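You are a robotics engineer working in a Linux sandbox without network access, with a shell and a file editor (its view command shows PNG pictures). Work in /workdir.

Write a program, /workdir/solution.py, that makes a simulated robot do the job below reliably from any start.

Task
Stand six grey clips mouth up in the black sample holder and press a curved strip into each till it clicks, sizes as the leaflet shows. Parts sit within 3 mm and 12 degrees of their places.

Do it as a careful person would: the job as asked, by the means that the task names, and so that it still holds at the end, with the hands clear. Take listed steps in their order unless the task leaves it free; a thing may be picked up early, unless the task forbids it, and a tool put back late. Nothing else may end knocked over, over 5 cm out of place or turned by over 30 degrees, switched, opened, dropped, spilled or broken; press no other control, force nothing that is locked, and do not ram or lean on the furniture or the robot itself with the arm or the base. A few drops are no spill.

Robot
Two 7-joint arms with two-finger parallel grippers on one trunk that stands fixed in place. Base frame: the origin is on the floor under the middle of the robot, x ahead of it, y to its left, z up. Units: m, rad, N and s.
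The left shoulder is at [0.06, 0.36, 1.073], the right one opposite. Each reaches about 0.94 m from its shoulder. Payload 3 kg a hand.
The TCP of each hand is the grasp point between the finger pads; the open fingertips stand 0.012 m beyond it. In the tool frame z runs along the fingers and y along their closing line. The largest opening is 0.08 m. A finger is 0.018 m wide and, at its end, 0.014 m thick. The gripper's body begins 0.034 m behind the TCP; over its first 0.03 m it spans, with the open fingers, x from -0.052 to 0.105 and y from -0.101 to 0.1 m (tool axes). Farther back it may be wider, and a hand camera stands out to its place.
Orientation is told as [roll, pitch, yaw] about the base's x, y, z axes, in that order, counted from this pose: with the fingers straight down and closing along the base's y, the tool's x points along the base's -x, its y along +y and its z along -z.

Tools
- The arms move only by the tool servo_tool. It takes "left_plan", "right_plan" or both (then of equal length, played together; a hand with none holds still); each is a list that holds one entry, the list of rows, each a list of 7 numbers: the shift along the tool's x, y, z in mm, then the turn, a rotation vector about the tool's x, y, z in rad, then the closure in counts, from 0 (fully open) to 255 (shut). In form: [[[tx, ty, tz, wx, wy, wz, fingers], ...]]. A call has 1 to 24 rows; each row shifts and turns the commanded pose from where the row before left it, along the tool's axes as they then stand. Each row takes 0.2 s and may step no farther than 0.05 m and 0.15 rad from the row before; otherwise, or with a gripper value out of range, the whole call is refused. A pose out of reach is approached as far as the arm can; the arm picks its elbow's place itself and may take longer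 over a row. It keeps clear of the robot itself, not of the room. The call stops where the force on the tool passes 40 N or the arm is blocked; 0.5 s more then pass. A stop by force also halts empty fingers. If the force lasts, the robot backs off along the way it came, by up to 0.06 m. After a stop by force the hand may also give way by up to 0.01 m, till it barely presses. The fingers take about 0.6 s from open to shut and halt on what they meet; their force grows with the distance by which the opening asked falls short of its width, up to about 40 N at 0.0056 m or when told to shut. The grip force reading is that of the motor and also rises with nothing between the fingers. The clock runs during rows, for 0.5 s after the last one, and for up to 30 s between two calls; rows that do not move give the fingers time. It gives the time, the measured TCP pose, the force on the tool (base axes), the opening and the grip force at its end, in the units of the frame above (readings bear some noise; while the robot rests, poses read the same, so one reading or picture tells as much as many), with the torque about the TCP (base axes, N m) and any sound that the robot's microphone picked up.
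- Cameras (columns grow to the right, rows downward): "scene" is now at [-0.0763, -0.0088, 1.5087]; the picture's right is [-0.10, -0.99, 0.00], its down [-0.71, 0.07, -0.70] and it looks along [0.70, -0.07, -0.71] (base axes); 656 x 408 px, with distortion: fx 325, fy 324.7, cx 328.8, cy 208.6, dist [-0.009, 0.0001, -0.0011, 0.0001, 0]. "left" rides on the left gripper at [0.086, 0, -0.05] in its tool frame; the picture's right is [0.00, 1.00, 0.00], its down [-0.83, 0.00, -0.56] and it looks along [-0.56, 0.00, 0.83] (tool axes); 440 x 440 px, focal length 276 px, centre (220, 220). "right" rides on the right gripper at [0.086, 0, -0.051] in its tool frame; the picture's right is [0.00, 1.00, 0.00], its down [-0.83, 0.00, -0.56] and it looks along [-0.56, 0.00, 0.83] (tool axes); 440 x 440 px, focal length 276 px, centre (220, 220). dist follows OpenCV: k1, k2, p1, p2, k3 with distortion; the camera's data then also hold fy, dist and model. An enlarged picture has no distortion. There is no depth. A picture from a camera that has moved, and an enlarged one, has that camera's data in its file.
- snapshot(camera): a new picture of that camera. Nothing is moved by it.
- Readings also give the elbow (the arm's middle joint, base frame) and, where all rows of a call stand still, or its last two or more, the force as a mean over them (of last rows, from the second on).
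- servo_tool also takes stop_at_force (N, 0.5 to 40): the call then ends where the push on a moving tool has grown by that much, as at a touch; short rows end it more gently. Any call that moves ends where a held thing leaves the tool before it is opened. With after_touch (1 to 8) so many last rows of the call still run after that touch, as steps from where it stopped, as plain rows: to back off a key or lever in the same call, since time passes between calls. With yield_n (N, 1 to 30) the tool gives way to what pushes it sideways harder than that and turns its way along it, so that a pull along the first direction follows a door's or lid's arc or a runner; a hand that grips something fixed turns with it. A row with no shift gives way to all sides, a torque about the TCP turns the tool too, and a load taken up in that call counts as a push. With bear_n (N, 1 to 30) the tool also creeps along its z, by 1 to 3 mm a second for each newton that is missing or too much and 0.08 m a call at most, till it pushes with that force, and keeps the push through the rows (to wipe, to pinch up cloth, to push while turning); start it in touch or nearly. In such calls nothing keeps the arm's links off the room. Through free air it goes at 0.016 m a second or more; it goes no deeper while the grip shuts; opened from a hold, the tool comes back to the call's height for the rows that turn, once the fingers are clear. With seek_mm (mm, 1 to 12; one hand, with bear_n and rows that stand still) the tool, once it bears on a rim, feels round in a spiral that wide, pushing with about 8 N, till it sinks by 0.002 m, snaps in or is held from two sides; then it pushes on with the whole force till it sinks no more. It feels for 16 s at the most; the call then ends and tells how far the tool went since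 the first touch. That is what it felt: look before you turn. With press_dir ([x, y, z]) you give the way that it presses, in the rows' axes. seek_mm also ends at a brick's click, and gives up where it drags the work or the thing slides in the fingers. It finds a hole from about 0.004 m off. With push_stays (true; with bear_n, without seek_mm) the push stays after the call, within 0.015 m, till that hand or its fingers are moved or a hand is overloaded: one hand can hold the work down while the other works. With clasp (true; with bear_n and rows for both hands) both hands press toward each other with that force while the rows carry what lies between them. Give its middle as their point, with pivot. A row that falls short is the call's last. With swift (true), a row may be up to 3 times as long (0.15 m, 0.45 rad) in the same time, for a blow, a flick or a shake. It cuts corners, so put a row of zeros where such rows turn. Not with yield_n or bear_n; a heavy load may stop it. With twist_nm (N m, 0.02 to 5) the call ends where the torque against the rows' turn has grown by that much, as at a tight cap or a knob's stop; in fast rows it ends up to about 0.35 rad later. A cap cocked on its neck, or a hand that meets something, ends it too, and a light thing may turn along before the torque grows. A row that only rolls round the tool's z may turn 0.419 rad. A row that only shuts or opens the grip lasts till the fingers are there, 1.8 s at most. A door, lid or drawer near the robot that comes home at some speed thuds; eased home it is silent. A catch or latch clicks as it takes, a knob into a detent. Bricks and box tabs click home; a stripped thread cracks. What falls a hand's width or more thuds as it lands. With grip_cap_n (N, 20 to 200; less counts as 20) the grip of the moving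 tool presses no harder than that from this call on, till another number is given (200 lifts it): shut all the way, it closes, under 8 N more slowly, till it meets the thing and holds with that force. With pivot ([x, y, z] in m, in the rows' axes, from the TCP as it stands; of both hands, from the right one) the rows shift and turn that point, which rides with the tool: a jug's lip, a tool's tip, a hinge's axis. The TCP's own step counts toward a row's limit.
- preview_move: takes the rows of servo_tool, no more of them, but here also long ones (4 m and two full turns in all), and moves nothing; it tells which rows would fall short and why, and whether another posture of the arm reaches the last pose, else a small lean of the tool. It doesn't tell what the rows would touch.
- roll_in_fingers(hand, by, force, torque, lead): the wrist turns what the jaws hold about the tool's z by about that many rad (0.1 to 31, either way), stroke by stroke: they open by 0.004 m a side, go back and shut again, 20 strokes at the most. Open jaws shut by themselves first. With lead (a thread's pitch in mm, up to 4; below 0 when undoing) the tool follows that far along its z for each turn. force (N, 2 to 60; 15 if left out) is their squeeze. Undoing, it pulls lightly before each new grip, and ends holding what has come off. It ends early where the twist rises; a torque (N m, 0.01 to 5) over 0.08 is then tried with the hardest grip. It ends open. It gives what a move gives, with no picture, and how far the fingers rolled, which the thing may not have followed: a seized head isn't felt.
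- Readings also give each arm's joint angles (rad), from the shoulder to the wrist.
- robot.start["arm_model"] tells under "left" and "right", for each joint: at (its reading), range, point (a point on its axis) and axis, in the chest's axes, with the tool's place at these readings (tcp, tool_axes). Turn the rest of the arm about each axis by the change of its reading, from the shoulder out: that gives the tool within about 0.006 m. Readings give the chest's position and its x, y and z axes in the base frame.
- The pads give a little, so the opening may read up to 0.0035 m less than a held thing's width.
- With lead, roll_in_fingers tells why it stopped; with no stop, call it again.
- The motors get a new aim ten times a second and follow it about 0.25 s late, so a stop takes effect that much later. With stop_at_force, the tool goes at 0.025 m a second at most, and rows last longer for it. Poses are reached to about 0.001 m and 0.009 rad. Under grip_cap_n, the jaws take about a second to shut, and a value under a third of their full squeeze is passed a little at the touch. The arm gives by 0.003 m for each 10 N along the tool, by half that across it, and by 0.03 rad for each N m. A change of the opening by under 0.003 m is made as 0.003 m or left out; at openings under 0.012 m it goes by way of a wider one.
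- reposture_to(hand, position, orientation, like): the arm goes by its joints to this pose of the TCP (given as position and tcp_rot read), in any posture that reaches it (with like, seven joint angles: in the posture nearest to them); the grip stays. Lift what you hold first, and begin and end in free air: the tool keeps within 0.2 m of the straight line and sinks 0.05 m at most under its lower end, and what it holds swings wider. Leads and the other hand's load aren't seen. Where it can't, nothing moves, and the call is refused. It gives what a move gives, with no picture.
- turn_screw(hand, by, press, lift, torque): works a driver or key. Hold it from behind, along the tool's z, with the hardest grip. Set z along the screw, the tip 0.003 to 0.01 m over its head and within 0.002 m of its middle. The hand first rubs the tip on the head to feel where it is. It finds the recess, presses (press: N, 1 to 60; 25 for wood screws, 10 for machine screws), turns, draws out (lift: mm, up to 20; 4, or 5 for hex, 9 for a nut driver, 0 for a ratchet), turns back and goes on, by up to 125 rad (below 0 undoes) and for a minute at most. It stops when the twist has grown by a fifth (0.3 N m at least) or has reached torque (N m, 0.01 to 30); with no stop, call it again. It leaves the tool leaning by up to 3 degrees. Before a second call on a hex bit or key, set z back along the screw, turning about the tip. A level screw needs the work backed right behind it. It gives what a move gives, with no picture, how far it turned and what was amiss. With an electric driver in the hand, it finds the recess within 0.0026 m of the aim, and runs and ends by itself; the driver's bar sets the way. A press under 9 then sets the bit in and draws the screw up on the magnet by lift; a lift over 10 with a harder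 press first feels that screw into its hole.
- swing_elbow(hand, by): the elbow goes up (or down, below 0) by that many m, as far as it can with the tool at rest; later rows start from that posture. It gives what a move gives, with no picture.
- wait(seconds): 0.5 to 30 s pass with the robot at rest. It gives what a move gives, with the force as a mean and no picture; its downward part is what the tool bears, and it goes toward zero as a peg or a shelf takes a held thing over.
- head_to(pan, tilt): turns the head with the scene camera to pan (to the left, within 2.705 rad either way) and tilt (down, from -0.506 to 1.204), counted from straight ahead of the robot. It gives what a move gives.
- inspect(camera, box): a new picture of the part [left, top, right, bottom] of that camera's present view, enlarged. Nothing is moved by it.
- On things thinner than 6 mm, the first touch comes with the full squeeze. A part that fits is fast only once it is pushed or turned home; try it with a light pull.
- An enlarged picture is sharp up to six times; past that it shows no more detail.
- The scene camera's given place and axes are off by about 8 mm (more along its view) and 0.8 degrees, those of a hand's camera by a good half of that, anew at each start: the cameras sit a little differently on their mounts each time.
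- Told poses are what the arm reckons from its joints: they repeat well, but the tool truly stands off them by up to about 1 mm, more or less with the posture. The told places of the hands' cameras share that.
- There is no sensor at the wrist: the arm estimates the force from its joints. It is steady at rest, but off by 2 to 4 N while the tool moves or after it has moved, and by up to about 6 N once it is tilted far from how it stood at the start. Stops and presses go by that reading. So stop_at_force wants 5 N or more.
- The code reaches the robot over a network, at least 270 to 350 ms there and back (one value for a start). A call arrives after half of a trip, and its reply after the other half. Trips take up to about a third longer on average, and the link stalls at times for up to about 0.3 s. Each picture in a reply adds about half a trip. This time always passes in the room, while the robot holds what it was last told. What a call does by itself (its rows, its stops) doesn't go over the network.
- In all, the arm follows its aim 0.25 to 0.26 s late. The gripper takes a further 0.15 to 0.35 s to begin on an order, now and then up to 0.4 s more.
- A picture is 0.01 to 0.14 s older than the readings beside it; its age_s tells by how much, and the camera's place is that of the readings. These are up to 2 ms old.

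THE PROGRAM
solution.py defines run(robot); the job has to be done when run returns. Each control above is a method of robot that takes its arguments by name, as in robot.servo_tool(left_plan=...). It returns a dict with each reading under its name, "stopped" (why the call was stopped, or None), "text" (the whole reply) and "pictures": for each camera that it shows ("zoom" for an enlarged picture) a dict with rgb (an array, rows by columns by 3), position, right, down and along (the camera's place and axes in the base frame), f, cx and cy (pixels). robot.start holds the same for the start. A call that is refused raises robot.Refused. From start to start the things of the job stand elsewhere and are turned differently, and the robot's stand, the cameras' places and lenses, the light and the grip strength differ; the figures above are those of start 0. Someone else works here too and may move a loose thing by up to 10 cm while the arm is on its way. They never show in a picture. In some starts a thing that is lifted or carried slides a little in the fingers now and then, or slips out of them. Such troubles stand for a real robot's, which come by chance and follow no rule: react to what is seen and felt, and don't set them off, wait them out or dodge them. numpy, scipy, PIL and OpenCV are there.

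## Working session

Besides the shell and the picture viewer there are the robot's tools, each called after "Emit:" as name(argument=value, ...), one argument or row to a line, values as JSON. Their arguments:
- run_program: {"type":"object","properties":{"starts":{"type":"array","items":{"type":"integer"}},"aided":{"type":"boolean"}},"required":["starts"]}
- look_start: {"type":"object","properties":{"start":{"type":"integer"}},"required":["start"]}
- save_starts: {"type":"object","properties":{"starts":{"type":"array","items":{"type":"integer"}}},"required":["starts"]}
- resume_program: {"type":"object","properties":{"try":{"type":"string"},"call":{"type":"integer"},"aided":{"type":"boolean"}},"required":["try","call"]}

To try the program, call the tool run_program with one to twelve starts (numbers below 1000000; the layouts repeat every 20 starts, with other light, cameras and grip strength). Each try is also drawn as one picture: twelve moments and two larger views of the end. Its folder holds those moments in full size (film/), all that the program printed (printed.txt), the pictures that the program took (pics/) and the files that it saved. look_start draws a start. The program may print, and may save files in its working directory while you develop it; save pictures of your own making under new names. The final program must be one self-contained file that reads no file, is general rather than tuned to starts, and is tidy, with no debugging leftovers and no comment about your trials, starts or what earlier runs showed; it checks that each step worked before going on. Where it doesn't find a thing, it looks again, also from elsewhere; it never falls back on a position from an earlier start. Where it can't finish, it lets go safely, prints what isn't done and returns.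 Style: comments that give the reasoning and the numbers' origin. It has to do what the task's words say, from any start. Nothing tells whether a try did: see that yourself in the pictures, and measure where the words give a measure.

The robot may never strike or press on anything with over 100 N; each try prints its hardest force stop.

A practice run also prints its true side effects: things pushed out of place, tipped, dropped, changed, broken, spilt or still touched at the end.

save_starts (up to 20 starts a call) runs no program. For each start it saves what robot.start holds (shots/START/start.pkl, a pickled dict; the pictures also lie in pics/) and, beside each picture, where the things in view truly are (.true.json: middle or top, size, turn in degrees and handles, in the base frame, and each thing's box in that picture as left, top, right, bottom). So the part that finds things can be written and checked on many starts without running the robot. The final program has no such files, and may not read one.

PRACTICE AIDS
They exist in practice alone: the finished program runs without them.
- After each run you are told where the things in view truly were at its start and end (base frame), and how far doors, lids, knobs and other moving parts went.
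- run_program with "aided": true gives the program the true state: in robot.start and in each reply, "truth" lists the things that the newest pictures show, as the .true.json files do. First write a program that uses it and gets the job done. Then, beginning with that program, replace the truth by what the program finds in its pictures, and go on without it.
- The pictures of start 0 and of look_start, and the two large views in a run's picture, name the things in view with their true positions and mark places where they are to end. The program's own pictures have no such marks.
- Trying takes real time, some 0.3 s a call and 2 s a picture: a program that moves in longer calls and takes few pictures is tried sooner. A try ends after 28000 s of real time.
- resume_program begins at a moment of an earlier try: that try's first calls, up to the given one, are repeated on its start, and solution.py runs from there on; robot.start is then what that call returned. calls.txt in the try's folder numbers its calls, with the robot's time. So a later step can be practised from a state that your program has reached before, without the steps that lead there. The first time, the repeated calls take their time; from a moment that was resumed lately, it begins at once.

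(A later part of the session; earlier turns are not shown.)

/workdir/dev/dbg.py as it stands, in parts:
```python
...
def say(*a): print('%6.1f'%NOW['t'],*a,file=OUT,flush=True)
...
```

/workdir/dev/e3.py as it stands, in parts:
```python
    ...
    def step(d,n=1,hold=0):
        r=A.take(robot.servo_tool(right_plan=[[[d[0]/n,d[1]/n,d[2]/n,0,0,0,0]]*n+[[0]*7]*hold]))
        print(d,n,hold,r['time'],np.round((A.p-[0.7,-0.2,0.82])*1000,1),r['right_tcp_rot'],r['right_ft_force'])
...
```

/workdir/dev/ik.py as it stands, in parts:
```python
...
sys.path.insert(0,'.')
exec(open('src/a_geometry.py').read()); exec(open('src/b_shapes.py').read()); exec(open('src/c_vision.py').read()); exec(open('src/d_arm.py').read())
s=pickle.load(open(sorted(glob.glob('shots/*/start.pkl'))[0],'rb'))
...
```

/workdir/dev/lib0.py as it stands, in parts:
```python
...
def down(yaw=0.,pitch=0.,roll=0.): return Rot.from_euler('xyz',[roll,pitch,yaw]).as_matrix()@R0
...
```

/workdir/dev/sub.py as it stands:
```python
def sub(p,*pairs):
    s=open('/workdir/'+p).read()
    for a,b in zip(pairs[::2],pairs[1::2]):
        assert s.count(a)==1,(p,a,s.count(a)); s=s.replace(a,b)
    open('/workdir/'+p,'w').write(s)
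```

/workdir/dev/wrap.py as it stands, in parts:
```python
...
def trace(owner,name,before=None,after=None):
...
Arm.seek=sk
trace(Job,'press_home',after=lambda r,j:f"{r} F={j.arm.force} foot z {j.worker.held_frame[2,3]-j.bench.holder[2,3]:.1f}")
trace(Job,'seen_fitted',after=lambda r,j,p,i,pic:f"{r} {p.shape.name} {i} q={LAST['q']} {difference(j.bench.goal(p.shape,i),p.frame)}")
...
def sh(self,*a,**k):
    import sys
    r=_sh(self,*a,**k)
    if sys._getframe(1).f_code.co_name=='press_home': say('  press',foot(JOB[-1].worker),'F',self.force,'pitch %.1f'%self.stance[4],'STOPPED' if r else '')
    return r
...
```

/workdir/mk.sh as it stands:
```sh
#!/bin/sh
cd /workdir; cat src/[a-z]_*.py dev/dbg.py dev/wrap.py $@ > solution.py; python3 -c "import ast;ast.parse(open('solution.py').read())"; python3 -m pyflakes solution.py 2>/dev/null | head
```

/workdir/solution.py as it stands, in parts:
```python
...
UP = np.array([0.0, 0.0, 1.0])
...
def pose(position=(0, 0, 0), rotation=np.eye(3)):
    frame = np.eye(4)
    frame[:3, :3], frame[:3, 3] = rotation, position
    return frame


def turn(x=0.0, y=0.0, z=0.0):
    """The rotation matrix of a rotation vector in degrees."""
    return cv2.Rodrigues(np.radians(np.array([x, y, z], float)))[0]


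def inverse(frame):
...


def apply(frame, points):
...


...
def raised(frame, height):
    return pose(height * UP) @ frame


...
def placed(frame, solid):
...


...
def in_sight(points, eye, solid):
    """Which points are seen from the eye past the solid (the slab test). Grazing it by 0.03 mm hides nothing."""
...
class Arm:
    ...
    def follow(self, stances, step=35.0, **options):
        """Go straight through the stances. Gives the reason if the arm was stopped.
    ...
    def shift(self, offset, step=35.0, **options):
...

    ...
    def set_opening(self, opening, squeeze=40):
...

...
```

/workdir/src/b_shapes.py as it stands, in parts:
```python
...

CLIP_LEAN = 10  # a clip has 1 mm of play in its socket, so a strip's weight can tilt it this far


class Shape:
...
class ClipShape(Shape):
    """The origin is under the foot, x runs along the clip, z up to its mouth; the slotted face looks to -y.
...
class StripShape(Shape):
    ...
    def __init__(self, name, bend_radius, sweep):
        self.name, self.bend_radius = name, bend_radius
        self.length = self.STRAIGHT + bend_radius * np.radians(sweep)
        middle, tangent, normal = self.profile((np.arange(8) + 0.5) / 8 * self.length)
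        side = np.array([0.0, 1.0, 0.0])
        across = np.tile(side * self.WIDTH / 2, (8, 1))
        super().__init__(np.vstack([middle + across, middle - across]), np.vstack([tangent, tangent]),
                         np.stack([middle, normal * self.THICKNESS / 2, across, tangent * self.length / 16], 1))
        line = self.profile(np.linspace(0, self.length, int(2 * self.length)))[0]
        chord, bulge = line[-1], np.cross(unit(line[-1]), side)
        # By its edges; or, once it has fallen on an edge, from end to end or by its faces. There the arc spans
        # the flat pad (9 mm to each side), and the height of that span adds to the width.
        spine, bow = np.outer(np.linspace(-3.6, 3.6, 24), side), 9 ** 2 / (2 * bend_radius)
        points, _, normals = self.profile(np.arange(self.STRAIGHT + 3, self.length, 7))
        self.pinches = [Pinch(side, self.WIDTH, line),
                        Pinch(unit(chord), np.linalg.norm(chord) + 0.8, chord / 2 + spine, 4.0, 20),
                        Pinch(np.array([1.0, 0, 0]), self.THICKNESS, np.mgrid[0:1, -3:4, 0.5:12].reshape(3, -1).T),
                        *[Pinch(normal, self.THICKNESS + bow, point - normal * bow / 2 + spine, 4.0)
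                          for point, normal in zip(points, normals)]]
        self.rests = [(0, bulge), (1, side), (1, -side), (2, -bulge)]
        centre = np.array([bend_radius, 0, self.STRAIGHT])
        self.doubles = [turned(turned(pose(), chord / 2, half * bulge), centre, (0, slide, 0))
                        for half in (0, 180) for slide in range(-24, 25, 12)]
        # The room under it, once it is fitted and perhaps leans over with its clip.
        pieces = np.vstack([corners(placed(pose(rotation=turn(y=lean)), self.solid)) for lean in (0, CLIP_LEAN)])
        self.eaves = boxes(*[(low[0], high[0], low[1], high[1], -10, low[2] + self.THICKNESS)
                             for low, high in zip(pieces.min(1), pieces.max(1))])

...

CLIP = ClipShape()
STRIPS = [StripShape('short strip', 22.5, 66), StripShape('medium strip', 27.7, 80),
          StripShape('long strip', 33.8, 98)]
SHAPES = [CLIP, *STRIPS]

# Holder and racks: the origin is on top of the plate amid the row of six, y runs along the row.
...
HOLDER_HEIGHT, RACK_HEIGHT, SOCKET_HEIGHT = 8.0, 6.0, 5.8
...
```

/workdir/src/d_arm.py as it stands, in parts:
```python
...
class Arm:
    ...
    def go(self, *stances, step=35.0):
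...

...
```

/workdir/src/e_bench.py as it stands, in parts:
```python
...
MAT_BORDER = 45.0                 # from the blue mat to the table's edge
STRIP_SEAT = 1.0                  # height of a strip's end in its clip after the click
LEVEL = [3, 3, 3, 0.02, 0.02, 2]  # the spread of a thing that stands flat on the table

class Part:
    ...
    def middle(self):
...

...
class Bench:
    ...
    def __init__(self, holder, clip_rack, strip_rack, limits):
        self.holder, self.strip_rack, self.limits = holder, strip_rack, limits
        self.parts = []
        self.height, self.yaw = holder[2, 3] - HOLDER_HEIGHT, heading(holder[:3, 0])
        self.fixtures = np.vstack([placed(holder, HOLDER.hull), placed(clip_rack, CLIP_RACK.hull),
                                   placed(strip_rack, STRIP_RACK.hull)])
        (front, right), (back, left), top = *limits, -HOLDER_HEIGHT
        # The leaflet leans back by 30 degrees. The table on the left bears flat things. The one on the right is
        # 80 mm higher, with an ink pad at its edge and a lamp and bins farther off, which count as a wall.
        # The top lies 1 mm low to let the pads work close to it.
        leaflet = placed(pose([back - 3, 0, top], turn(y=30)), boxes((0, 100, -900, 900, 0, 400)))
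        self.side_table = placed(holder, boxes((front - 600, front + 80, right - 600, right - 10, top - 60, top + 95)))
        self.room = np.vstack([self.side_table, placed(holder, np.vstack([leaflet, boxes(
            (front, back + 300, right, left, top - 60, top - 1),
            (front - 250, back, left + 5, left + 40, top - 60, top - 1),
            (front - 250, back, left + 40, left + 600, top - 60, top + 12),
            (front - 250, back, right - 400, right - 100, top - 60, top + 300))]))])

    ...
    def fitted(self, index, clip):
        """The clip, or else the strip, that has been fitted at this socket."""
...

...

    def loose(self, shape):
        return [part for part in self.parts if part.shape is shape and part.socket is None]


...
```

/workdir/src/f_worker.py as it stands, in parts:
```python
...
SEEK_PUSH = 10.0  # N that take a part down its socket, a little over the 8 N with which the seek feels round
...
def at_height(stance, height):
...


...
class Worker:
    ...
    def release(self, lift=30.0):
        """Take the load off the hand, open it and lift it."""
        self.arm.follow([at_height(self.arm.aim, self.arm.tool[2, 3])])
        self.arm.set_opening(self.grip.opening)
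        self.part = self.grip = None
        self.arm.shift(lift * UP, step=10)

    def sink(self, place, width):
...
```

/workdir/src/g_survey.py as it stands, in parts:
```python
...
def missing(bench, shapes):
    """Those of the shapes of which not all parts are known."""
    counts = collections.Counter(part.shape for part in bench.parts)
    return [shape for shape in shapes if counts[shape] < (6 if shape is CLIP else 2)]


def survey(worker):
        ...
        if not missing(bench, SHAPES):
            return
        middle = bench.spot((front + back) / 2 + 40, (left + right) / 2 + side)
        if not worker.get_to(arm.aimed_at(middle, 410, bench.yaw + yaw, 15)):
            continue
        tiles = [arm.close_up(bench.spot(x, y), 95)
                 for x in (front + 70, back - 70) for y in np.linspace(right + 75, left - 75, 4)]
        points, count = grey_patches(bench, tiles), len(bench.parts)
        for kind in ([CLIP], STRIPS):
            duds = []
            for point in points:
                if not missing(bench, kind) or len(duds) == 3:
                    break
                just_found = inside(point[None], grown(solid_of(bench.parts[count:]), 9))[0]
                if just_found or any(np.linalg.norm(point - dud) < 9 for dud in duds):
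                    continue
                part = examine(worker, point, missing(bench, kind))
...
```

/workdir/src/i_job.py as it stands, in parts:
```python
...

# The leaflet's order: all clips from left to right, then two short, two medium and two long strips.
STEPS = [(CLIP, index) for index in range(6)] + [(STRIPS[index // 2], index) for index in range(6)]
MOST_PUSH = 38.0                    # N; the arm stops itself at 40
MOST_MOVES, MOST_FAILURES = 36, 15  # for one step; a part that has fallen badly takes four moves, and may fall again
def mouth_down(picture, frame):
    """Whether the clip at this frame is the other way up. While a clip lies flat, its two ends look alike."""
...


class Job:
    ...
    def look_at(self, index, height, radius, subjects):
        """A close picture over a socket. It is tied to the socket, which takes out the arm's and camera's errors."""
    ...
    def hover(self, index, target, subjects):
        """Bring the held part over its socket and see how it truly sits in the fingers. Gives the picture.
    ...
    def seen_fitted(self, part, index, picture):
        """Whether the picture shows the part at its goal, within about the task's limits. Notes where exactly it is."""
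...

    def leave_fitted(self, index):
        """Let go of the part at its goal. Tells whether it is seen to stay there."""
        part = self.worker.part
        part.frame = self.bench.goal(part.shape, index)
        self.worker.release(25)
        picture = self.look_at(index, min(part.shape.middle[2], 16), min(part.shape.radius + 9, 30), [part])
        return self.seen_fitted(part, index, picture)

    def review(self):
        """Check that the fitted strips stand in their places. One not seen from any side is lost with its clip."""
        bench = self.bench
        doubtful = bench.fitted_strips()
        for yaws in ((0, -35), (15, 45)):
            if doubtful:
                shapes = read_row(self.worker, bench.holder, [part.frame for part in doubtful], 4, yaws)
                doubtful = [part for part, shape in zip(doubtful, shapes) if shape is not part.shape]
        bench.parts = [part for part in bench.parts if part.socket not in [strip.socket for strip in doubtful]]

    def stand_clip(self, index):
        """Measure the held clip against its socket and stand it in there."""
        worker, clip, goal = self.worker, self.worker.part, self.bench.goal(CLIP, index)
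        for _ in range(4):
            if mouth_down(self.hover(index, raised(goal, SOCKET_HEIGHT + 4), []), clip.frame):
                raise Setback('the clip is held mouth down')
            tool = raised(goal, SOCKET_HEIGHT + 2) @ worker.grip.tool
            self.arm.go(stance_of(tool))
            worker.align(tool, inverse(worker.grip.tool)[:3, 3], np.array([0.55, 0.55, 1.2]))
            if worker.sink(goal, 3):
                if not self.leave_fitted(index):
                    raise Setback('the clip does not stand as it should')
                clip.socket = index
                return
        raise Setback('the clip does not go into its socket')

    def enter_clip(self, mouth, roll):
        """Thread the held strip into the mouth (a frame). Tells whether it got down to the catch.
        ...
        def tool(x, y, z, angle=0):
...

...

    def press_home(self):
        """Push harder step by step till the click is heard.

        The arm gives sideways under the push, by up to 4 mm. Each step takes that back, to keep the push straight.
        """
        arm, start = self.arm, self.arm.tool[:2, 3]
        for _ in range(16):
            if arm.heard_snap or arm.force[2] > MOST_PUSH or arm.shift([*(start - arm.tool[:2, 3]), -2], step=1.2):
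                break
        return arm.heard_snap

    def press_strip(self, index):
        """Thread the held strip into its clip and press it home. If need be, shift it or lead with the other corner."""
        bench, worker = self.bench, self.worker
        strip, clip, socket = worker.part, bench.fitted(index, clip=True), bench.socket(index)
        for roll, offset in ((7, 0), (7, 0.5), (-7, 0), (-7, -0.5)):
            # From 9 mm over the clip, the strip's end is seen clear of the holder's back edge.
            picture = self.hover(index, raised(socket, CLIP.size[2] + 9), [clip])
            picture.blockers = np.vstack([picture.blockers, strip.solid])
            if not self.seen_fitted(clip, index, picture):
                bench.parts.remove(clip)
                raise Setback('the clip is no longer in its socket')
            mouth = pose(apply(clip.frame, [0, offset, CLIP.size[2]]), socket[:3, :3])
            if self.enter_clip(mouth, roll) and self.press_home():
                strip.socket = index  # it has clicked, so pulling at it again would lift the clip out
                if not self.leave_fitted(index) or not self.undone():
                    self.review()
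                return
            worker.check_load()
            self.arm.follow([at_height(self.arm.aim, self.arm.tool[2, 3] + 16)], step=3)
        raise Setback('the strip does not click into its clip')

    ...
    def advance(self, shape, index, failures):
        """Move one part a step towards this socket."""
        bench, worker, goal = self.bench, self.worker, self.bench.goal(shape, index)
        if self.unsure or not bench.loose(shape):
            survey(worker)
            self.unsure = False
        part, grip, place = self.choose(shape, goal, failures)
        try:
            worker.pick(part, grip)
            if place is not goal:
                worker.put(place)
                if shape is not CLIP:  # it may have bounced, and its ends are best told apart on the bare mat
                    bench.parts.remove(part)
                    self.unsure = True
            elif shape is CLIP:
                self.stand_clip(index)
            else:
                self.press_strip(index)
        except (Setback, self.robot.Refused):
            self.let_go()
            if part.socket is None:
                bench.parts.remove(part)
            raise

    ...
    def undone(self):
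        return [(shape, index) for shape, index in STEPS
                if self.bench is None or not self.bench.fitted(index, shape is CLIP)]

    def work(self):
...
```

```bash
cd /workdir; cat > /tmp/e.py <<'EOF'
from sub import sub
sub('src/b_shapes.py',
'''CLIP_LEAN = 10  # a clip has 1 mm of play in its socket, so a strip's weight can tilt it this far
''','''CLIP_LEAN = 10    # a clip has 1 mm of play in its socket, so a strip's weight can tilt it this far
STRIP_SEAT = 1.0  # height of a strip's end in its clip after the click
''',
'''        self.name, self.bend_radius = name, bend_radius
''','''        self.name, self.bend_radius, self.sweep = name, bend_radius, sweep
''',
'''CLIP = ClipShape()
''','''class PairShape(StripShape):
    """A strip that has clicked into its clip, in the strip's frame. It is handled by the strip's free part."""

    def __init__(self, strip):
        super().__init__(strip.name + ' with its clip', strip.bend_radius, strip.sweep)
        self.clip = pose(-STRIP_SEAT * UP, turn(z=-90))
        self.hull = np.vstack([self.solid, placed(self.clip, CLIP.hull)])
        by_edges, _, _, *by_faces = self.pinches
        self.pinches = [by_edges._replace(touch=by_edges.touch[by_edges.touch[:, 2] > self.free_foot]), *by_faces[1:]]

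    def edges(self, eye):
        strip, strip_tangents = super().edges(eye)
        clip, clip_tangents = CLIP.edges(apply(inverse(self.clip), eye))
        clip, clip_tangents = apply(self.clip, clip), clip_tangents @ self.clip[:3, :3].T
        seen = np.r_[in_sight(strip, eye, self.hull[-1:]), in_sight(clip, eye, self.solid)]
        return np.vstack([strip, clip])[seen], np.vstack([strip_tangents, clip_tangents])[seen]


CLIP = ClipShape()
''',
'''SHAPES = [CLIP, *STRIPS]
''','''PAIRS = [PairShape(strip) for strip in STRIPS]
SHAPES = [CLIP, *STRIPS, *PAIRS]

# The leaflet's order: all clips from left to right, then two short, two medium and two long strips.
STEPS = [(CLIP, index) for index in range(6)] + [(STRIPS[index // 2], index) for index in range(6)]
''')
sub('src/e_bench.py',
'''STRIP_SEAT = 1.0                  # height of a strip's end in its clip after the click
''','',
'''        self.parts = []
''','''        self.parts, self.steps = [], STEPS
''',
'''    def loose(self, shape):
''','''    def lose_pair(self, index):
        """The clip and strip at this socket are no longer in place. They stay joined, so they go back in one step."""
        self.parts = [part for part in self.parts if part.socket != index]
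        self.steps = [(PAIRS[index // 2], index), *[step for step in self.steps if step[1] != index]]

    def loose(self, shape):
''')
sub('src/g_survey.py',
'''    counts = collections.Counter(part.shape for part in bench.parts)
    return [shape for shape in shapes if counts[shape] < (6 if shape is CLIP else 2)]
''','''    known, needed = [part.shape for part in bench.parts], [shape for shape, _ in bench.steps]
    return [shape for shape in shapes if known.count(shape) < needed.count(shape)]
''',
'''([CLIP], STRIPS):''','''([CLIP], STRIPS + PAIRS):''')
sub('src/f_worker.py',
'''        """Take the load off the hand, open it and lift it."""
        self.arm.follow([at_height(self.arm.aim, self.arm.tool[2, 3])])
        self.arm.set_opening(self.grip.opening)
        self.part = self.grip = None
        self.arm.shift(lift * UP, step=10)
''','''        """Take the load off the hand, open it and lift it. Of a push, 1 mm (3 N) is kept, so the part stays down."""
        arm, (x, y, z) = self.arm, self.arm.tool[:3, 3]
        arm.follow([np.r_[x, y, np.clip(arm.aim[2], z - 1, z), arm.aim[3:]]])
        arm.set_opening(self.grip.opening)
        self.part = self.grip = None
        arm.shift(lift * UP, step=10)
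''')
sub('src/i_job.py',
'''# The leaflet's order: all clips from left to right, then two short, two medium and two long strips.
STEPS = [(CLIP, index) for index in range(6)] + [(STRIPS[index // 2], index) for index in range(6)]
''','',
'''    def leave_fitted(self, index):
        """Let go of the part at its goal. Tells whether it is seen to stay there."""
        part = self.worker.part
        part.frame = self.bench.goal(part.shape, index)
''','''    def push_down(self, force):
        """Push harder step by step, up to this force or till a click is heard. Tells whether one is.

        The arm gives sideways under the push, by up to 4 mm. Each step takes that back, to keep the push straight.
        """
        arm, start = self.arm, self.arm.tool[:2, 3]
        for _ in range(16):
            if arm.force[2] > force or arm.shift([*(start - arm.tool[:2, 3]), -2], step=1.2) or arm.heard_snap:
                break
        return arm.heard_snap

    def leave_fitted(self, index):
        """Let go of the part at its goal. Tells whether it is seen to stay there.

        A stop at a touch backs off by a millimetre. From there a clip with a strip in it can spring out of its socket,
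        so it is first pushed to the floor again.
        """
        part = self.worker.part
        if part.shape is not CLIP:
            self.push_down(SEEK_PUSH)
        part.frame = self.bench.goal(part.shape, index)
''',
'''        """Check that the fitted strips stand in their places. One not seen from any side is lost with its clip."""
''','''        """Check that the fitted strips stand in their places. One not seen there from any side has come out."""
''',
'''if shape is not part.shape]
        bench.parts = [part for part in bench.parts if part.socket not in [strip.socket for strip in doubtful]]
''','''if shape is not STRIPS[part.socket // 2]]
        for part in doubtful:
            bench.lose_pair(part.socket)
''',
'''        """Measure the held clip against its socket and stand it in there."""
        worker, clip, goal = self.worker, self.worker.part, self.bench.goal(CLIP, index)
        for _ in range(4):
            if mouth_down(self.hover(index, raised(goal, SOCKET_HEIGHT + 4), []), clip.frame):
''','''        """Measure the held clip, bare or with its strip, against its socket and stand it in there."""
        worker, clip = self.worker, self.worker.part
        goal = self.bench.goal(clip.shape, index)
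        for _ in range(4):
            picture = self.hover(index, raised(goal, SOCKET_HEIGHT + 4), [])
            if clip.shape is CLIP and mouth_down(picture, clip.frame):
''',
'''    def press_home(self):
        """Push harder step by step till the click is heard.

        The arm gives sideways under the push, by up to 4 mm. Each step takes that back, to keep the push straight.
        """
        arm, start = self.arm, self.arm.tool[:2, 3]
        for _ in range(16):
            if arm.heard_snap or arm.force[2] > MOST_PUSH or arm.shift([*(start - arm.tool[:2, 3]), -2], step=1.2):
                break
        return arm.heard_snap

''','',
'''            if self.enter_clip(mouth, roll) and self.press_home():
''','''            if self.enter_clip(mouth, roll) and (self.arm.heard_snap or self.push_down(MOST_PUSH)):
''',
'''                if not self.leave_fitted(index) or not self.undone():
''','''                if not self.leave_fitted(index):
''',
'''            elif shape is CLIP:
                self.stand_clip(index)
            else:
                self.press_strip(index)
''','''            elif shape in STRIPS:
                self.press_strip(index)
            else:
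                self.stand_clip(index)
''',
'''                bench.parts.remove(part)
            raise
''','''                bench.parts.remove(part)
            raise
        if not self.undone():
            self.review()
''',
'''        return [(shape, index) for shape, index in STEPS
                if self.bench is None or not self.bench.fitted(index, shape is CLIP)]
''','''        if self.bench is None:
            return STEPS
        return [(shape, index) for shape, index in self.bench.steps if not self.bench.fitted(index, shape is CLIP)]
''')
sub('dev/wrap.py',"trace(Job,'press_home',after=lambda r,j:","trace(Job,'push_down',after=lambda r,j,f:",
"co_name=='press_home'","co_name=='push_down'")
EOF
cd dev; PYTHONPATH=. python3 /tmp/e.py; cd ..; cat src/[a-z]_*.py > solution.py; python3 dev/lint.py; python3 -m pyflakes solution.py; cat dev/res.py
```

```text
unused ['_', 'run']
undefined set()
blank lines before ----||def pose(position=(0, 0, 0), rotat
blank lines before ----||def boxes(*spans):|    """The soli
1889 lines
# usage: res.py run time [extra files]: builds a solution.py that goes on from the state saved at that time
import sys,pickle,base64,subprocess,re
run,t=sys.argv[1],float(sys.argv[2])
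S=min((l for l in pickle.load(open(f'runs/{run}/log.pkl','rb')) if l['name']=='state'),key=lambda l:abs(l['t']-t))
open('/tmp/state.py','w').write(f'''
STATE={base64.b64encode(S['state'])!r}
_jinit=Job.__init__
def _ji(self,robot): self.__dict__.update(load_state(robot,STATE).__dict__); self.worker.__dict__.update(); NOW['t']={S['t']}
Job.__init__=_ji
Job.prepare=lambda self:None
''')
subprocess.run(['./mk.sh','/tmp/state.py',*sys.argv[3:]])
print('state at',S['t'])
L=open(f'runs/{run}/calls.txt').read().split('\n')
for l in L:
    m=re.search(r'([\d.]+) s',l)
    if m and abs(float(m.group(1))-S['t'])<2.5: print(l[:120])
python3.13: No module named pyflakes
```

```bash
cd /workdir; cat runs/062_start128/printed.txt; python3 - <<'EOF'
import re
L=[l.split() for l in open('runs/062_start128/calls.txt')]
out=[];run=[];prev=0
for l in L:
    n,t,k=int(l[0]),float(l[1]),l[3]
    if k=='servo_tool': run.append('%.1f'%(t-prev))
    elif k=='inspect':
        if len(run)>3: out.append(f"{n}: "+' '.join(run))
        run=[]
    elif k!='preview_move': run.append(k)
    prev=t
print('\n'.join(out))
EOF
```

```text
5: 3.7 snapshot 2.2 1.2
91: 1.5 1.0 1.6 1.4 1.4 3.8 1.0 2.7 1.0 1.4 1.0
101: 1.4 1.0 1.0 1.0 1.6 3.0 1.0 1.7 1.4
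120: 1.4 1.0 1.6 1.4 1.4 3.9 1.0 2.5 1.0 1.4 1.0
127: 1.8 1.7 7.2 1.0 1.7 1.3
145: 1.5 1.6 1.4 1.4 1.7 1.0 2.5 1.0 1.4 1.0
151: 1.5 2.1 1.0 1.7 1.4
174: 1.4 1.6 1.4 1.4 2.2 2.4 1.0 1.4 1.4 1.4 swing_elbow 3.2 1.4
190: 1.4 1.0 0.9 1.0 1.6 1.2 1.4 2.2 1.0 2.6 1.0 1.4 1.0
196: 1.4 2.1 1.0 1.6 1.4
214: 1.7 1.6 1.4 1.4 2.7 1.8 2.5 1.0 1.4 1.1
220: 1.4 2.2 1.0 1.8 1.4
237: 1.4 1.6 1.4 1.4 1.6 2.5 1.0 1.4 1.0
244: 1.5 1.0 2.0 1.1 1.7 1.4
263: 1.3 1.0 2.1 1.4 1.4 2.0 1.0 2.6 1.0 1.4 1.1
278: 1.5 1.0 2.2 1.7 1.4 2.2 2.4 1.2 1.2 1.2 1.2 1.0 1.4 1.4
297: 1.4 1.0 1.8 1.5 1.4 2.2 1.0 2.7 1.0 1.4 1.0
312: 1.5 2.2 1.8 1.4 2.2 1.2 1.2 1.2 1.2 1.1 1.2 1.0 1.4 1.4
333: 1.2 1.0 1.0 1.2 2.2 1.6 1.4 2.0 1.0 2.6 1.0 1.4 1.0
344: 1.5 1.0 0.9 2.3 1.8 1.4 2.3 0.9 1.8 1.4
364: 1.2 1.0 2.2 1.4 1.4 2.0 1.0 2.7 1.1 1.3 1.0
377: 1.6 1.0 2.2 1.8 1.4 2.2 1.2 1.2 1.2 1.0 1.4 1.4
398: 1.2 1.1 2.6 1.1 1.4 2.0 1.0 1.1 3.1 1.0 1.3 1.0
407: 1.6 2.2 1.8 1.4 2.4 1.0 1.4 1.4
427: 1.2 1.0 2.4 1.4 1.4 2.8 1.2 2.6 1.0 1.5 1.0
442: 1.5 1.0 1.0 1.0 2.2 1.8 1.5 1.6 2.4 1.1 1.2 1.0 1.4 1.4
```

```bash
cd /workdir; sed -n 119,128p runs/062_start128/calls.txt; cat > solution.py <<'EOF'
def run(robot):
    t=robot.start['text']; print('\n'.join(l for l in t.split('\n') if not l.startswith(('left','chest','head'))))
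EOF
```

```text
119 160.7 s servo_tool
120 160.9 s inspect
121 162.7 s servo_tool
122 164.4 s servo_tool
123 171.6 s servo_tool
124 172.6 s servo_tool
125 174.3 s servo_tool
126 175.6 s servo_tool
127 175.9 s inspect
128 176.4 s preview_move
```

Emit:
resume_program(
  try="062_start128",
  call=123,
)

```text
start 128: the program ran to its end; ended at 172 s after 0 calls; force stops 0; side effects: sh clip6 is still touched; picture: runs/068_start128/film.png
truly, at the start (base frame, m): upright grey clip middle [0.541, -0.285, 0.747], turned -68.0 degrees; upright grey clip middle [0.599, -0.101, 0.747], turned -76.0 degrees; upright grey clip middle [0.57, 0.005, 0.755], turned 178.0 degrees; upright grey clip middle [0.643, -0.23, 0.747], turned -172.0 degrees; upright grey clip middle [0.506, -0.294, 0.747], turned -69.0 degrees; upright grey clip middle [0.562, -0.133, 0.755], turned 169.0 degrees; short sample strip middle [0.662, -0.154, 0.762], turned -90.0 degrees; short sample strip middle [0.662, -0.046, 0.762], turned -90.0 degrees; medium sample strip middle [0.667, -0.19, 0.765], turned -90.0 degrees; medium sample strip middle [0.667, -0.082, 0.765], turned -90.0 degrees; long sample strip middle [0.675, -0.01, 0.768], turned -90.0 degrees; long sample strip middle [0.675, -0.118, 0.768], turned -90.0 degrees; ink pad middle [0.36, -0.598, 0.828], turned -180.0 degrees; white sample box lid flap middle [0.445, 0.16, 0.741], turned to 0.0 degrees (shut 90.0, open 0.0); white sample box lid middle [0.445, 0.256, 0.741], turned to 0.0 degrees (shut 90.0, open 0.0); white sample box right lid wing middle [0.329, 0.252, 0.741], turned to 0.0 degrees (shut 90.0, open 0.0)
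truly, at the end (base frame, m): upright grey clip middle [0.541, -0.285, 0.747], turned -68.0 degrees; upright grey clip middle [0.599, -0.101, 0.747], turned -76.0 degrees; upright grey clip middle [0.56, -0.01, 0.755], turned -91.0 degrees; upright grey clip middle [0.643, -0.23, 0.747], turned -172.0 degrees; upright grey clip middle [0.56, -0.046, 0.755], turned -89.0 degrees; short sample strip middle [0.662, -0.154, 0.762], turned -90.0 degrees; short sample strip middle [0.662, -0.046, 0.762], turned -90.0 degrees; medium sample strip middle [0.667, -0.19, 0.765], turned -90.0 degrees; medium sample strip middle [0.667, -0.082, 0.765], turned -90.0 degrees; long sample strip middle [0.675, -0.01, 0.768], turned -90.0 degrees; long sample strip middle [0.675, -0.118, 0.768], turned -90.0 degrees; white sample box lid flap middle [0.445, 0.16, 0.741], turned to 0.0 degrees (shut 90.0, open 0.0); leaflet middle [0.794, -0.13, 0.873], turned -90.0 degrees; white sample box left lid wing middle [0.56, 0.253, 0.741], turned to 0.0 degrees (shut 90.0, open 0.0); yellow packet middle [0.65, 0.252, 0.75], turned -85.0 degrees; white sample box lid middle [0.445, 0.256, 0.741], turned to 0.0 degrees (shut 90.0, open 0.0)
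truly, parts that move: white sample box lid flap turns from 90 (shut) to 0 (open) degrees: 0 at the start, 0 to 0 on the way, 0 at the end; white sample box lid turns from 90 (shut) to 0 (open) degrees: 0 at the start, 0 to 0 on the way, 0 at the end; white sample box right lid wing turns from 90 (shut) to 0 (open) degrees: 0 at the start, 0 to 0 on the way, 0 at the end; white sample box back wall turns from 90 (shut) to 0 (open) degrees: -0 at the start, -0 to -0 on the way, -0 at the end; white sample box right side turns from 90 (shut) to 0 (open) degrees: 0 at the start, 0 to 0 on the way, 0 at the end; white sample box right back ear turns from 90 (shut) to 0 (open) degrees: 0 at the start, 0 to 0 on the way, 0 at the end; white sample box left lid wing turns from 90 (shut) to 0 (open) degrees: 0 at the start, 0 to 0 on the way, 0 at the end
time: 171.6
right_position: [0.5611, -0.0459, 0.7678]
right_tcp_rot: [0.021, -0.002, 0.021]
right_ft_force: [-1.6, -0.7, -0.8]
right_mean force: [-3.08, -2.24, 6.24]
right_wrist_torque: [0.16, -0.11, 0.0]
right_width: 0.0136
right_finger_force: 40.0
right_joint angles: [0.597, 0.635, -0.035, 2.039, 0.087, 0.459, 0.471]
right_elbow: [0.271, -0.2201, 1.2791]
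right joints allow a turn about the tool's z of: [2.094, -4.887]
the right tool went since the first touch: [-0.0007, -0.0008, 0.0]
stopped in row 2 (right hand): it sank and bears again, or is held from two sides; the commanded pose is now the measured one
```

```bash
cd /workdir; ls runs/062_start128/film | tr '\n' ' '; echo; ls runs/062_start129/film | tr '\n' ' '; echo; grep -h "STOP" runs/05[3-9]*/out.txt runs/06*/out.txt | grep -v "changed by as much\|sank and bears" | cut -c1-170 | head -20
```

```text
00_0s.png 01_22s.png 02_47s.png 03_86s.png 04_116s.png 05_144s.png 06_181s.png 07_224s.png 08_277s.png 09_382s.png 10_473s.png 11_580s.png 
00_0s.png 01_22s.png 02_63s.png 03_93s.png 04_123s.png 05_180s.png 06_222s.png 07_308s.png 08_380s.png 09_468s.png 10_641s.png 11_688s.png 
 424.7   feel  foot [-0.1  -0.04  3.04] roll -0.4 F [ 0.4 -0.4 -0.6] STOPPED
 475.4   feel  foot [-0.13 -0.03  2.83] roll 0.5 F [ 0.1  0.3 -0.5] STOPPED
 528.7   feel  foot [-0.38 -0.32  2.32] roll 0.1 F [-0.6  0.3 -0.6] STOPPED
 570.0   feel  foot [-0.06  0.06  3.12] roll -0.1 F [-0.6 -0.3 -1.2] STOPPED
 616.4   feel  foot [ 0.5  -0.34  2.99] roll 0.0 F [-1.   0.8 -1.7] STOPPED
 663.2   feel  foot [-0.23  0.31  2.12] roll 0.3 F [-0.6 -0.2 -1.1] STOPPED
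 418.9   feel  foot [-0.08 -0.39  9.89] roll -1.1 F [ 0.1  0.1 -0.5] STOPPED
 423.0   feel  foot [-0.38 -0.08  2.79] roll -1.1 F [1.  0.1 1.5] STOPPED
 468.0   feel  foot [-0.46  0.34  3.03] roll -0.5 F [ 1.1 -1.   2. ] STOPPED
 513.5   feel  foot [0.17 0.06 3.19] roll 0.5 F [ 1.2  0.5 -0.1] STOPPED
 557.8   feel  foot [-0.91  0.16  2.91] roll -0.2 F [ 1.4 -1.   1.3] STOPPED
 600.8   feel  foot [-0.23 -0.3   1.32] roll -0.1 F [ 0.5 -0.2  0.4] STOPPED
 644.3   feel  foot [0.18 0.3  2.71] roll 0.4 F [-0.2 -0.4 -0.1] STOPPED
 401.2 STOP right [ 632.5 -181.3  781.1] [ 1.2  2.5 -0.2] : the held thing left the tool; the commanded pose is now the mea
 606.9   feel  foot [-0.03 -0.01  2.93] roll 0.0 F [1.3 1.8 1.2] STOPPED
 658.3   feel  foot [-0.67  0.39  3.06] roll -0.5 F [0.8 0.6 0.2] STOPPED
 704.0   feel  foot [0.07 0.51 9.92] roll 0.3 F [0.8 1.6 0.4] STOPPED
 705.9   feel  foot [-0.53  0.71 10.02] roll 0.3 F [0.8 1.9 0.2] STOPPED
 729.8   feel  foot [-0.51  0.84  2.71] roll 0.6 F [0.9 0.2 1.5] STOPPED
 773.5   feel  foot [ 0.64 -0.37  2.9 ] roll 0.6 F [1.3 1.1 1.1] STOPPED
```

```bash
cd /workdir; cat > dev/x_pair.py <<'EOF'

# dev only: spoil the release of each joined pair once
MAX_SETBACKS,MAX_TIME=14,3500
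SPOIL={0:(3,0,6),1:(-60,0,25),2:(0,0,3),3:(-4,0,7),4:(1,0,3.5),5:(42,-10,14)}
_lf=Job.leave_fitted
def lf(self,index):
    w,a=self.worker,self.arm
    if w.part.shape in STRIPS and index in SPOIL:
        x,y,z=SPOIL.pop(index); home=a.stance
        a.follow([home]); a.shift(z*UP,step=3); a.shift(np.array([x,y,0.]),step=8)
        say('INJECT spoil',index,x,y,z)
        part=w.part; part.frame=self.bench.goal(part.shape,index); w.release(45)
        a.go(at_height(home,a.aim[2]))
        picture=self.look_at(index,min(part.shape.middle[2],16),min(part.shape.radius+9,30),[part])
        return self.seen_fitted(part,index,picture)
    return _lf(self,index)
Job.leave_fitted=lf
EOF
./mk.sh dev/x_pair.py
```

```text
(no output)
```

Emit:
run_program(
  starts=[128,127],
)

```text
start 128: the program ran to its end; ended at 2199 s after 1802 calls; force stops 0; side effects: none; picture: runs/069_start128/film.png
truly, at the start (base frame, m): upright grey clip middle [0.541, -0.285, 0.747], turned -68.0 degrees; upright grey clip middle [0.599, -0.101, 0.747], turned -76.0 degrees; upright grey clip middle [0.57, 0.005, 0.755], turned 178.0 degrees; upright grey clip middle [0.643, -0.23, 0.747], turned -172.0 degrees; upright grey clip middle [0.506, -0.294, 0.747], turned -69.0 degrees; upright grey clip middle [0.562, -0.133, 0.755], turned 169.0 degrees; short sample strip middle [0.662, -0.154, 0.762], turned -90.0 degrees; short sample strip middle [0.662, -0.046, 0.762], turned -90.0 degrees; medium sample strip middle [0.667, -0.19, 0.765], turned -90.0 degrees; medium sample strip middle [0.667, -0.082, 0.765], turned -90.0 degrees; long sample strip middle [0.675, -0.01, 0.768], turned -90.0 degrees; long sample strip middle [0.675, -0.118, 0.768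], turned -90.0 degrees; ink pad middle [0.36, -0.598, 0.828], turned -180.0 degrees; white sample box lid flap middle [0.445, 0.16, 0.741], turned to 0.0 degrees (shut 90.0, open 0.0); white sample box lid middle [0.445, 0.256, 0.741], turned to 0.0 degrees (shut 90.0, open 0.0); white sample box right lid wing middle [0.329, 0.252, 0.741], turned to 0.0 degrees (shut 90.0, open 0.0)
truly, at the end (base frame, m): upright grey clip middle [0.561, -0.154, 0.755], turned -90.0 degrees; upright grey clip middle [0.561, -0.082, 0.755], turned -90.0 degrees; upright grey clip middle [0.56, -0.009, 0.755], turned -90.0 degrees; upright grey clip middle [0.561, -0.118, 0.755], turned -90.0 degrees; upright grey clip middle [0.561, -0.189, 0.755], turned -90.0 degrees; upright grey clip middle [0.56, -0.045, 0.755], turned -90.0 degrees; short sample strip middle [0.567, -0.045, 0.766], turned -90.0 degrees; short sample strip middle [0.567, -0.01, 0.766], turned -91.0 degrees; medium sample strip middle [0.575, -0.118, 0.768], turned -90.0 degrees; medium sample strip middle [0.575, -0.082, 0.768], turned -90.0 degrees; long sample strip middle [0.583, -0.189, 0.77], turned -90.0 degrees; long sample strip middle [0.583, -0.154, 0.77], turned -90.0 degrees; leaflet middle [0.794, -0.13, 0.873], turned -90.0 degrees; white sample box lid flap middle [0.445, 0.16, 0.741], turned to 0.0 degrees (shut 90.0, open 0.0); white sample box middle [0.445, 0.462, 0.741], turned -180.0 degrees; white sample box back wall middle [0.445, 0.356, 0.741], turned to -0.0 degrees (shut 90.0, open 0.0)
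truly, parts that move: white sample box lid flap turns from 90 (shut) to 0 (open) degrees: 0 at the start, 0 to 0 on the way, 0 at the end; white sample box lid turns from 90 (shut) to 0 (open) degrees: 0 at the start, 0 to 0 on the way, 0 at the end; white sample box right lid wing turns from 90 (shut) to 0 (open) degrees: 0 at the start, 0 to 0 on the way, 0 at the end; white sample box back wall turns from 90 (shut) to 0 (open) degrees: -0 at the start, -0 to -0 on the way, -0 at the end; white sample box right side turns from 90 (shut) to 0 (open) degrees: 0 at the start, 0 to 0 on the way, 0 at the end; white sample box right back ear turns from 90 (shut) to 0 (open) degrees: 0 at the start, 0 to 0 on the way, 0 at the end; white sample box left lid wing turns from 90 (shut) to 0 (open) degrees: 0 at the start, 0 to 0 on the way, 0 at the end
Setback with the medium strip for place 4: the right arm was stopped: stopped in row 6 (right hand): the held thing left the tool; the commanded pose is now the measured one
Setback with the medium strip for place 4: the right arm was stopped: stopped in row 14 (right hand): the held thing left the tool; the commanded pose is now the measured one
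Setback with the medium strip for place 4: the medium strip has slipped
Setback with the medium strip for place 4: the right arm was stopped: stopped in row 15 (right hand): the held thing left the tool; the commanded pose is now the measured one
Setback with the medium strip for place 4: the medium strip has slipped
Setback with the medium strip for place 4: the right arm was stopped: stopped in row 23 (right hand): the held thing left the tool; the commanded pose is now the measured one
Setback with the medium strip for place 4: the right arm was stopped: stopped in row 15 (right hand): the held thing left the tool; the commanded pose is now the measured one

start 127: the program ran to its end; ended at 2718 s after 1885 calls; force stops 1, the hardest at 40 N; side effects: none; picture: runs/069_start127/film.png
truly, at the start (base frame, m): upright grey clip middle [0.653, -0.1, 0.747], turned -78.0 degrees; upright grey clip middle [0.61, -0.017, 0.747], turned 109.0 degrees; upright grey clip middle [0.55, -0.056, 0.747], turned 74.0 degrees; upright grey clip middle [0.644, -0.361, 0.747], turned -179.0 degrees; upright grey clip middle [0.665, -0.173, 0.747], turned -155.0 degrees; upright grey clip middle [0.655, -0.265, 0.747], turned 34.0 degrees; short sample strip middle [0.712, -0.254, 0.762], turned -90.0 degrees; short sample strip middle [0.712, -0.146, 0.762], turned -90.0 degrees; medium sample strip middle [0.717, -0.29, 0.765], turned -90.0 degrees; medium sample strip middle [0.717, -0.182, 0.765], turned -90.0 degrees; long sample strip middle [0.725, -0.11, 0.768], turned -90.0 degrees; long sample strip middle [0.725, -0.218, 0.768], turned -90.0 degrees; white sample box lid flap middle [0.495, 0.06, 0.741], turned to 0.0 degrees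 (shut 90.0, open 0.0); white sample box left lid wing middle [0.61, 0.153, 0.741], turned to 0.0 degrees (shut 90.0, open 0.0); white sample box lid middle [0.495, 0.156, 0.741], turned to 0.0 degrees (shut 90.0, open 0.0); yellow packet middle [0.7, 0.152, 0.75], turned -85.0 degrees
truly, at the end (base frame, m): upright grey clip middle [0.61, -0.11, 0.755], turned -90.0 degrees; upright grey clip middle [0.569, -0.342, 0.748], turned -19.0 degrees; upright grey clip middle [0.611, -0.253, 0.755], turned -90.0 degrees; upright grey clip middle [0.611, -0.218, 0.756], turned -90.0 degrees; upright grey clip middle [0.61, -0.145, 0.755], turned -90.0 degrees; upright grey clip middle [0.611, -0.182, 0.755], turned -90.0 degrees; short sample strip middle [0.617, -0.145, 0.766], turned -90.0 degrees; short sample strip middle [0.616, -0.11, 0.766], turned -90.0 degrees; medium sample strip middle [0.625, -0.218, 0.768], turned -90.0 degrees; medium sample strip middle [0.625, -0.182, 0.768], turned -90.0 degrees; long sample strip middle [0.545, -0.354, 0.746], turned -18.0 degrees; long sample strip middle [0.633, -0.254, 0.77], turned -90.0 degrees; white sample box right front ear middle [0.369, 0.469, 0.741], turned to -0.0 degrees (shut 90.0, open 0.0); white sample box right side middle [0.369, 0.362, 0.741], turned to 0.0 degrees (shut 90.0, open 0.0); white sample box front wall middle [0.495, 0.468, 0.741], turned to -0.0 degrees (shut 90.0, open 0.0); white sample box middle [0.495, 0.362, 0.741], turned -180.0 degrees
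truly, parts that move: white sample box lid flap turns from 90 (shut) to 0 (open) degrees: 0 at the start, 0 to 0 on the way, 0 at the end; white sample box left lid wing turns from 90 (shut) to 0 (open) degrees: 0 at the start, 0 to 0 on the way, 0 at the end; white sample box lid turns from 90 (shut) to 0 (open) degrees: 0 at the start, 0 to 0 on the way, 0 at the end; white sample box right front ear turns from 90 (shut) to 0 (open) degrees: -0 at the start, -0 to -0 on the way, -0 at the end; white sample box right side turns from 90 (shut) to 0 (open) degrees: 0 at the start, 0 to 0 on the way, 0 at the end; white sample box front wall turns from 90 (shut) to 0 (open) degrees: -0 at the start, -0 to -0 on the way, -0 at the end; white sample box right lid wing turns from 90 (shut) to 0 (open) degrees: 0 at the start, 0 to 0 on the way, 0 at the end
Not done: the long strip with its clip at place 6 from the left.
```

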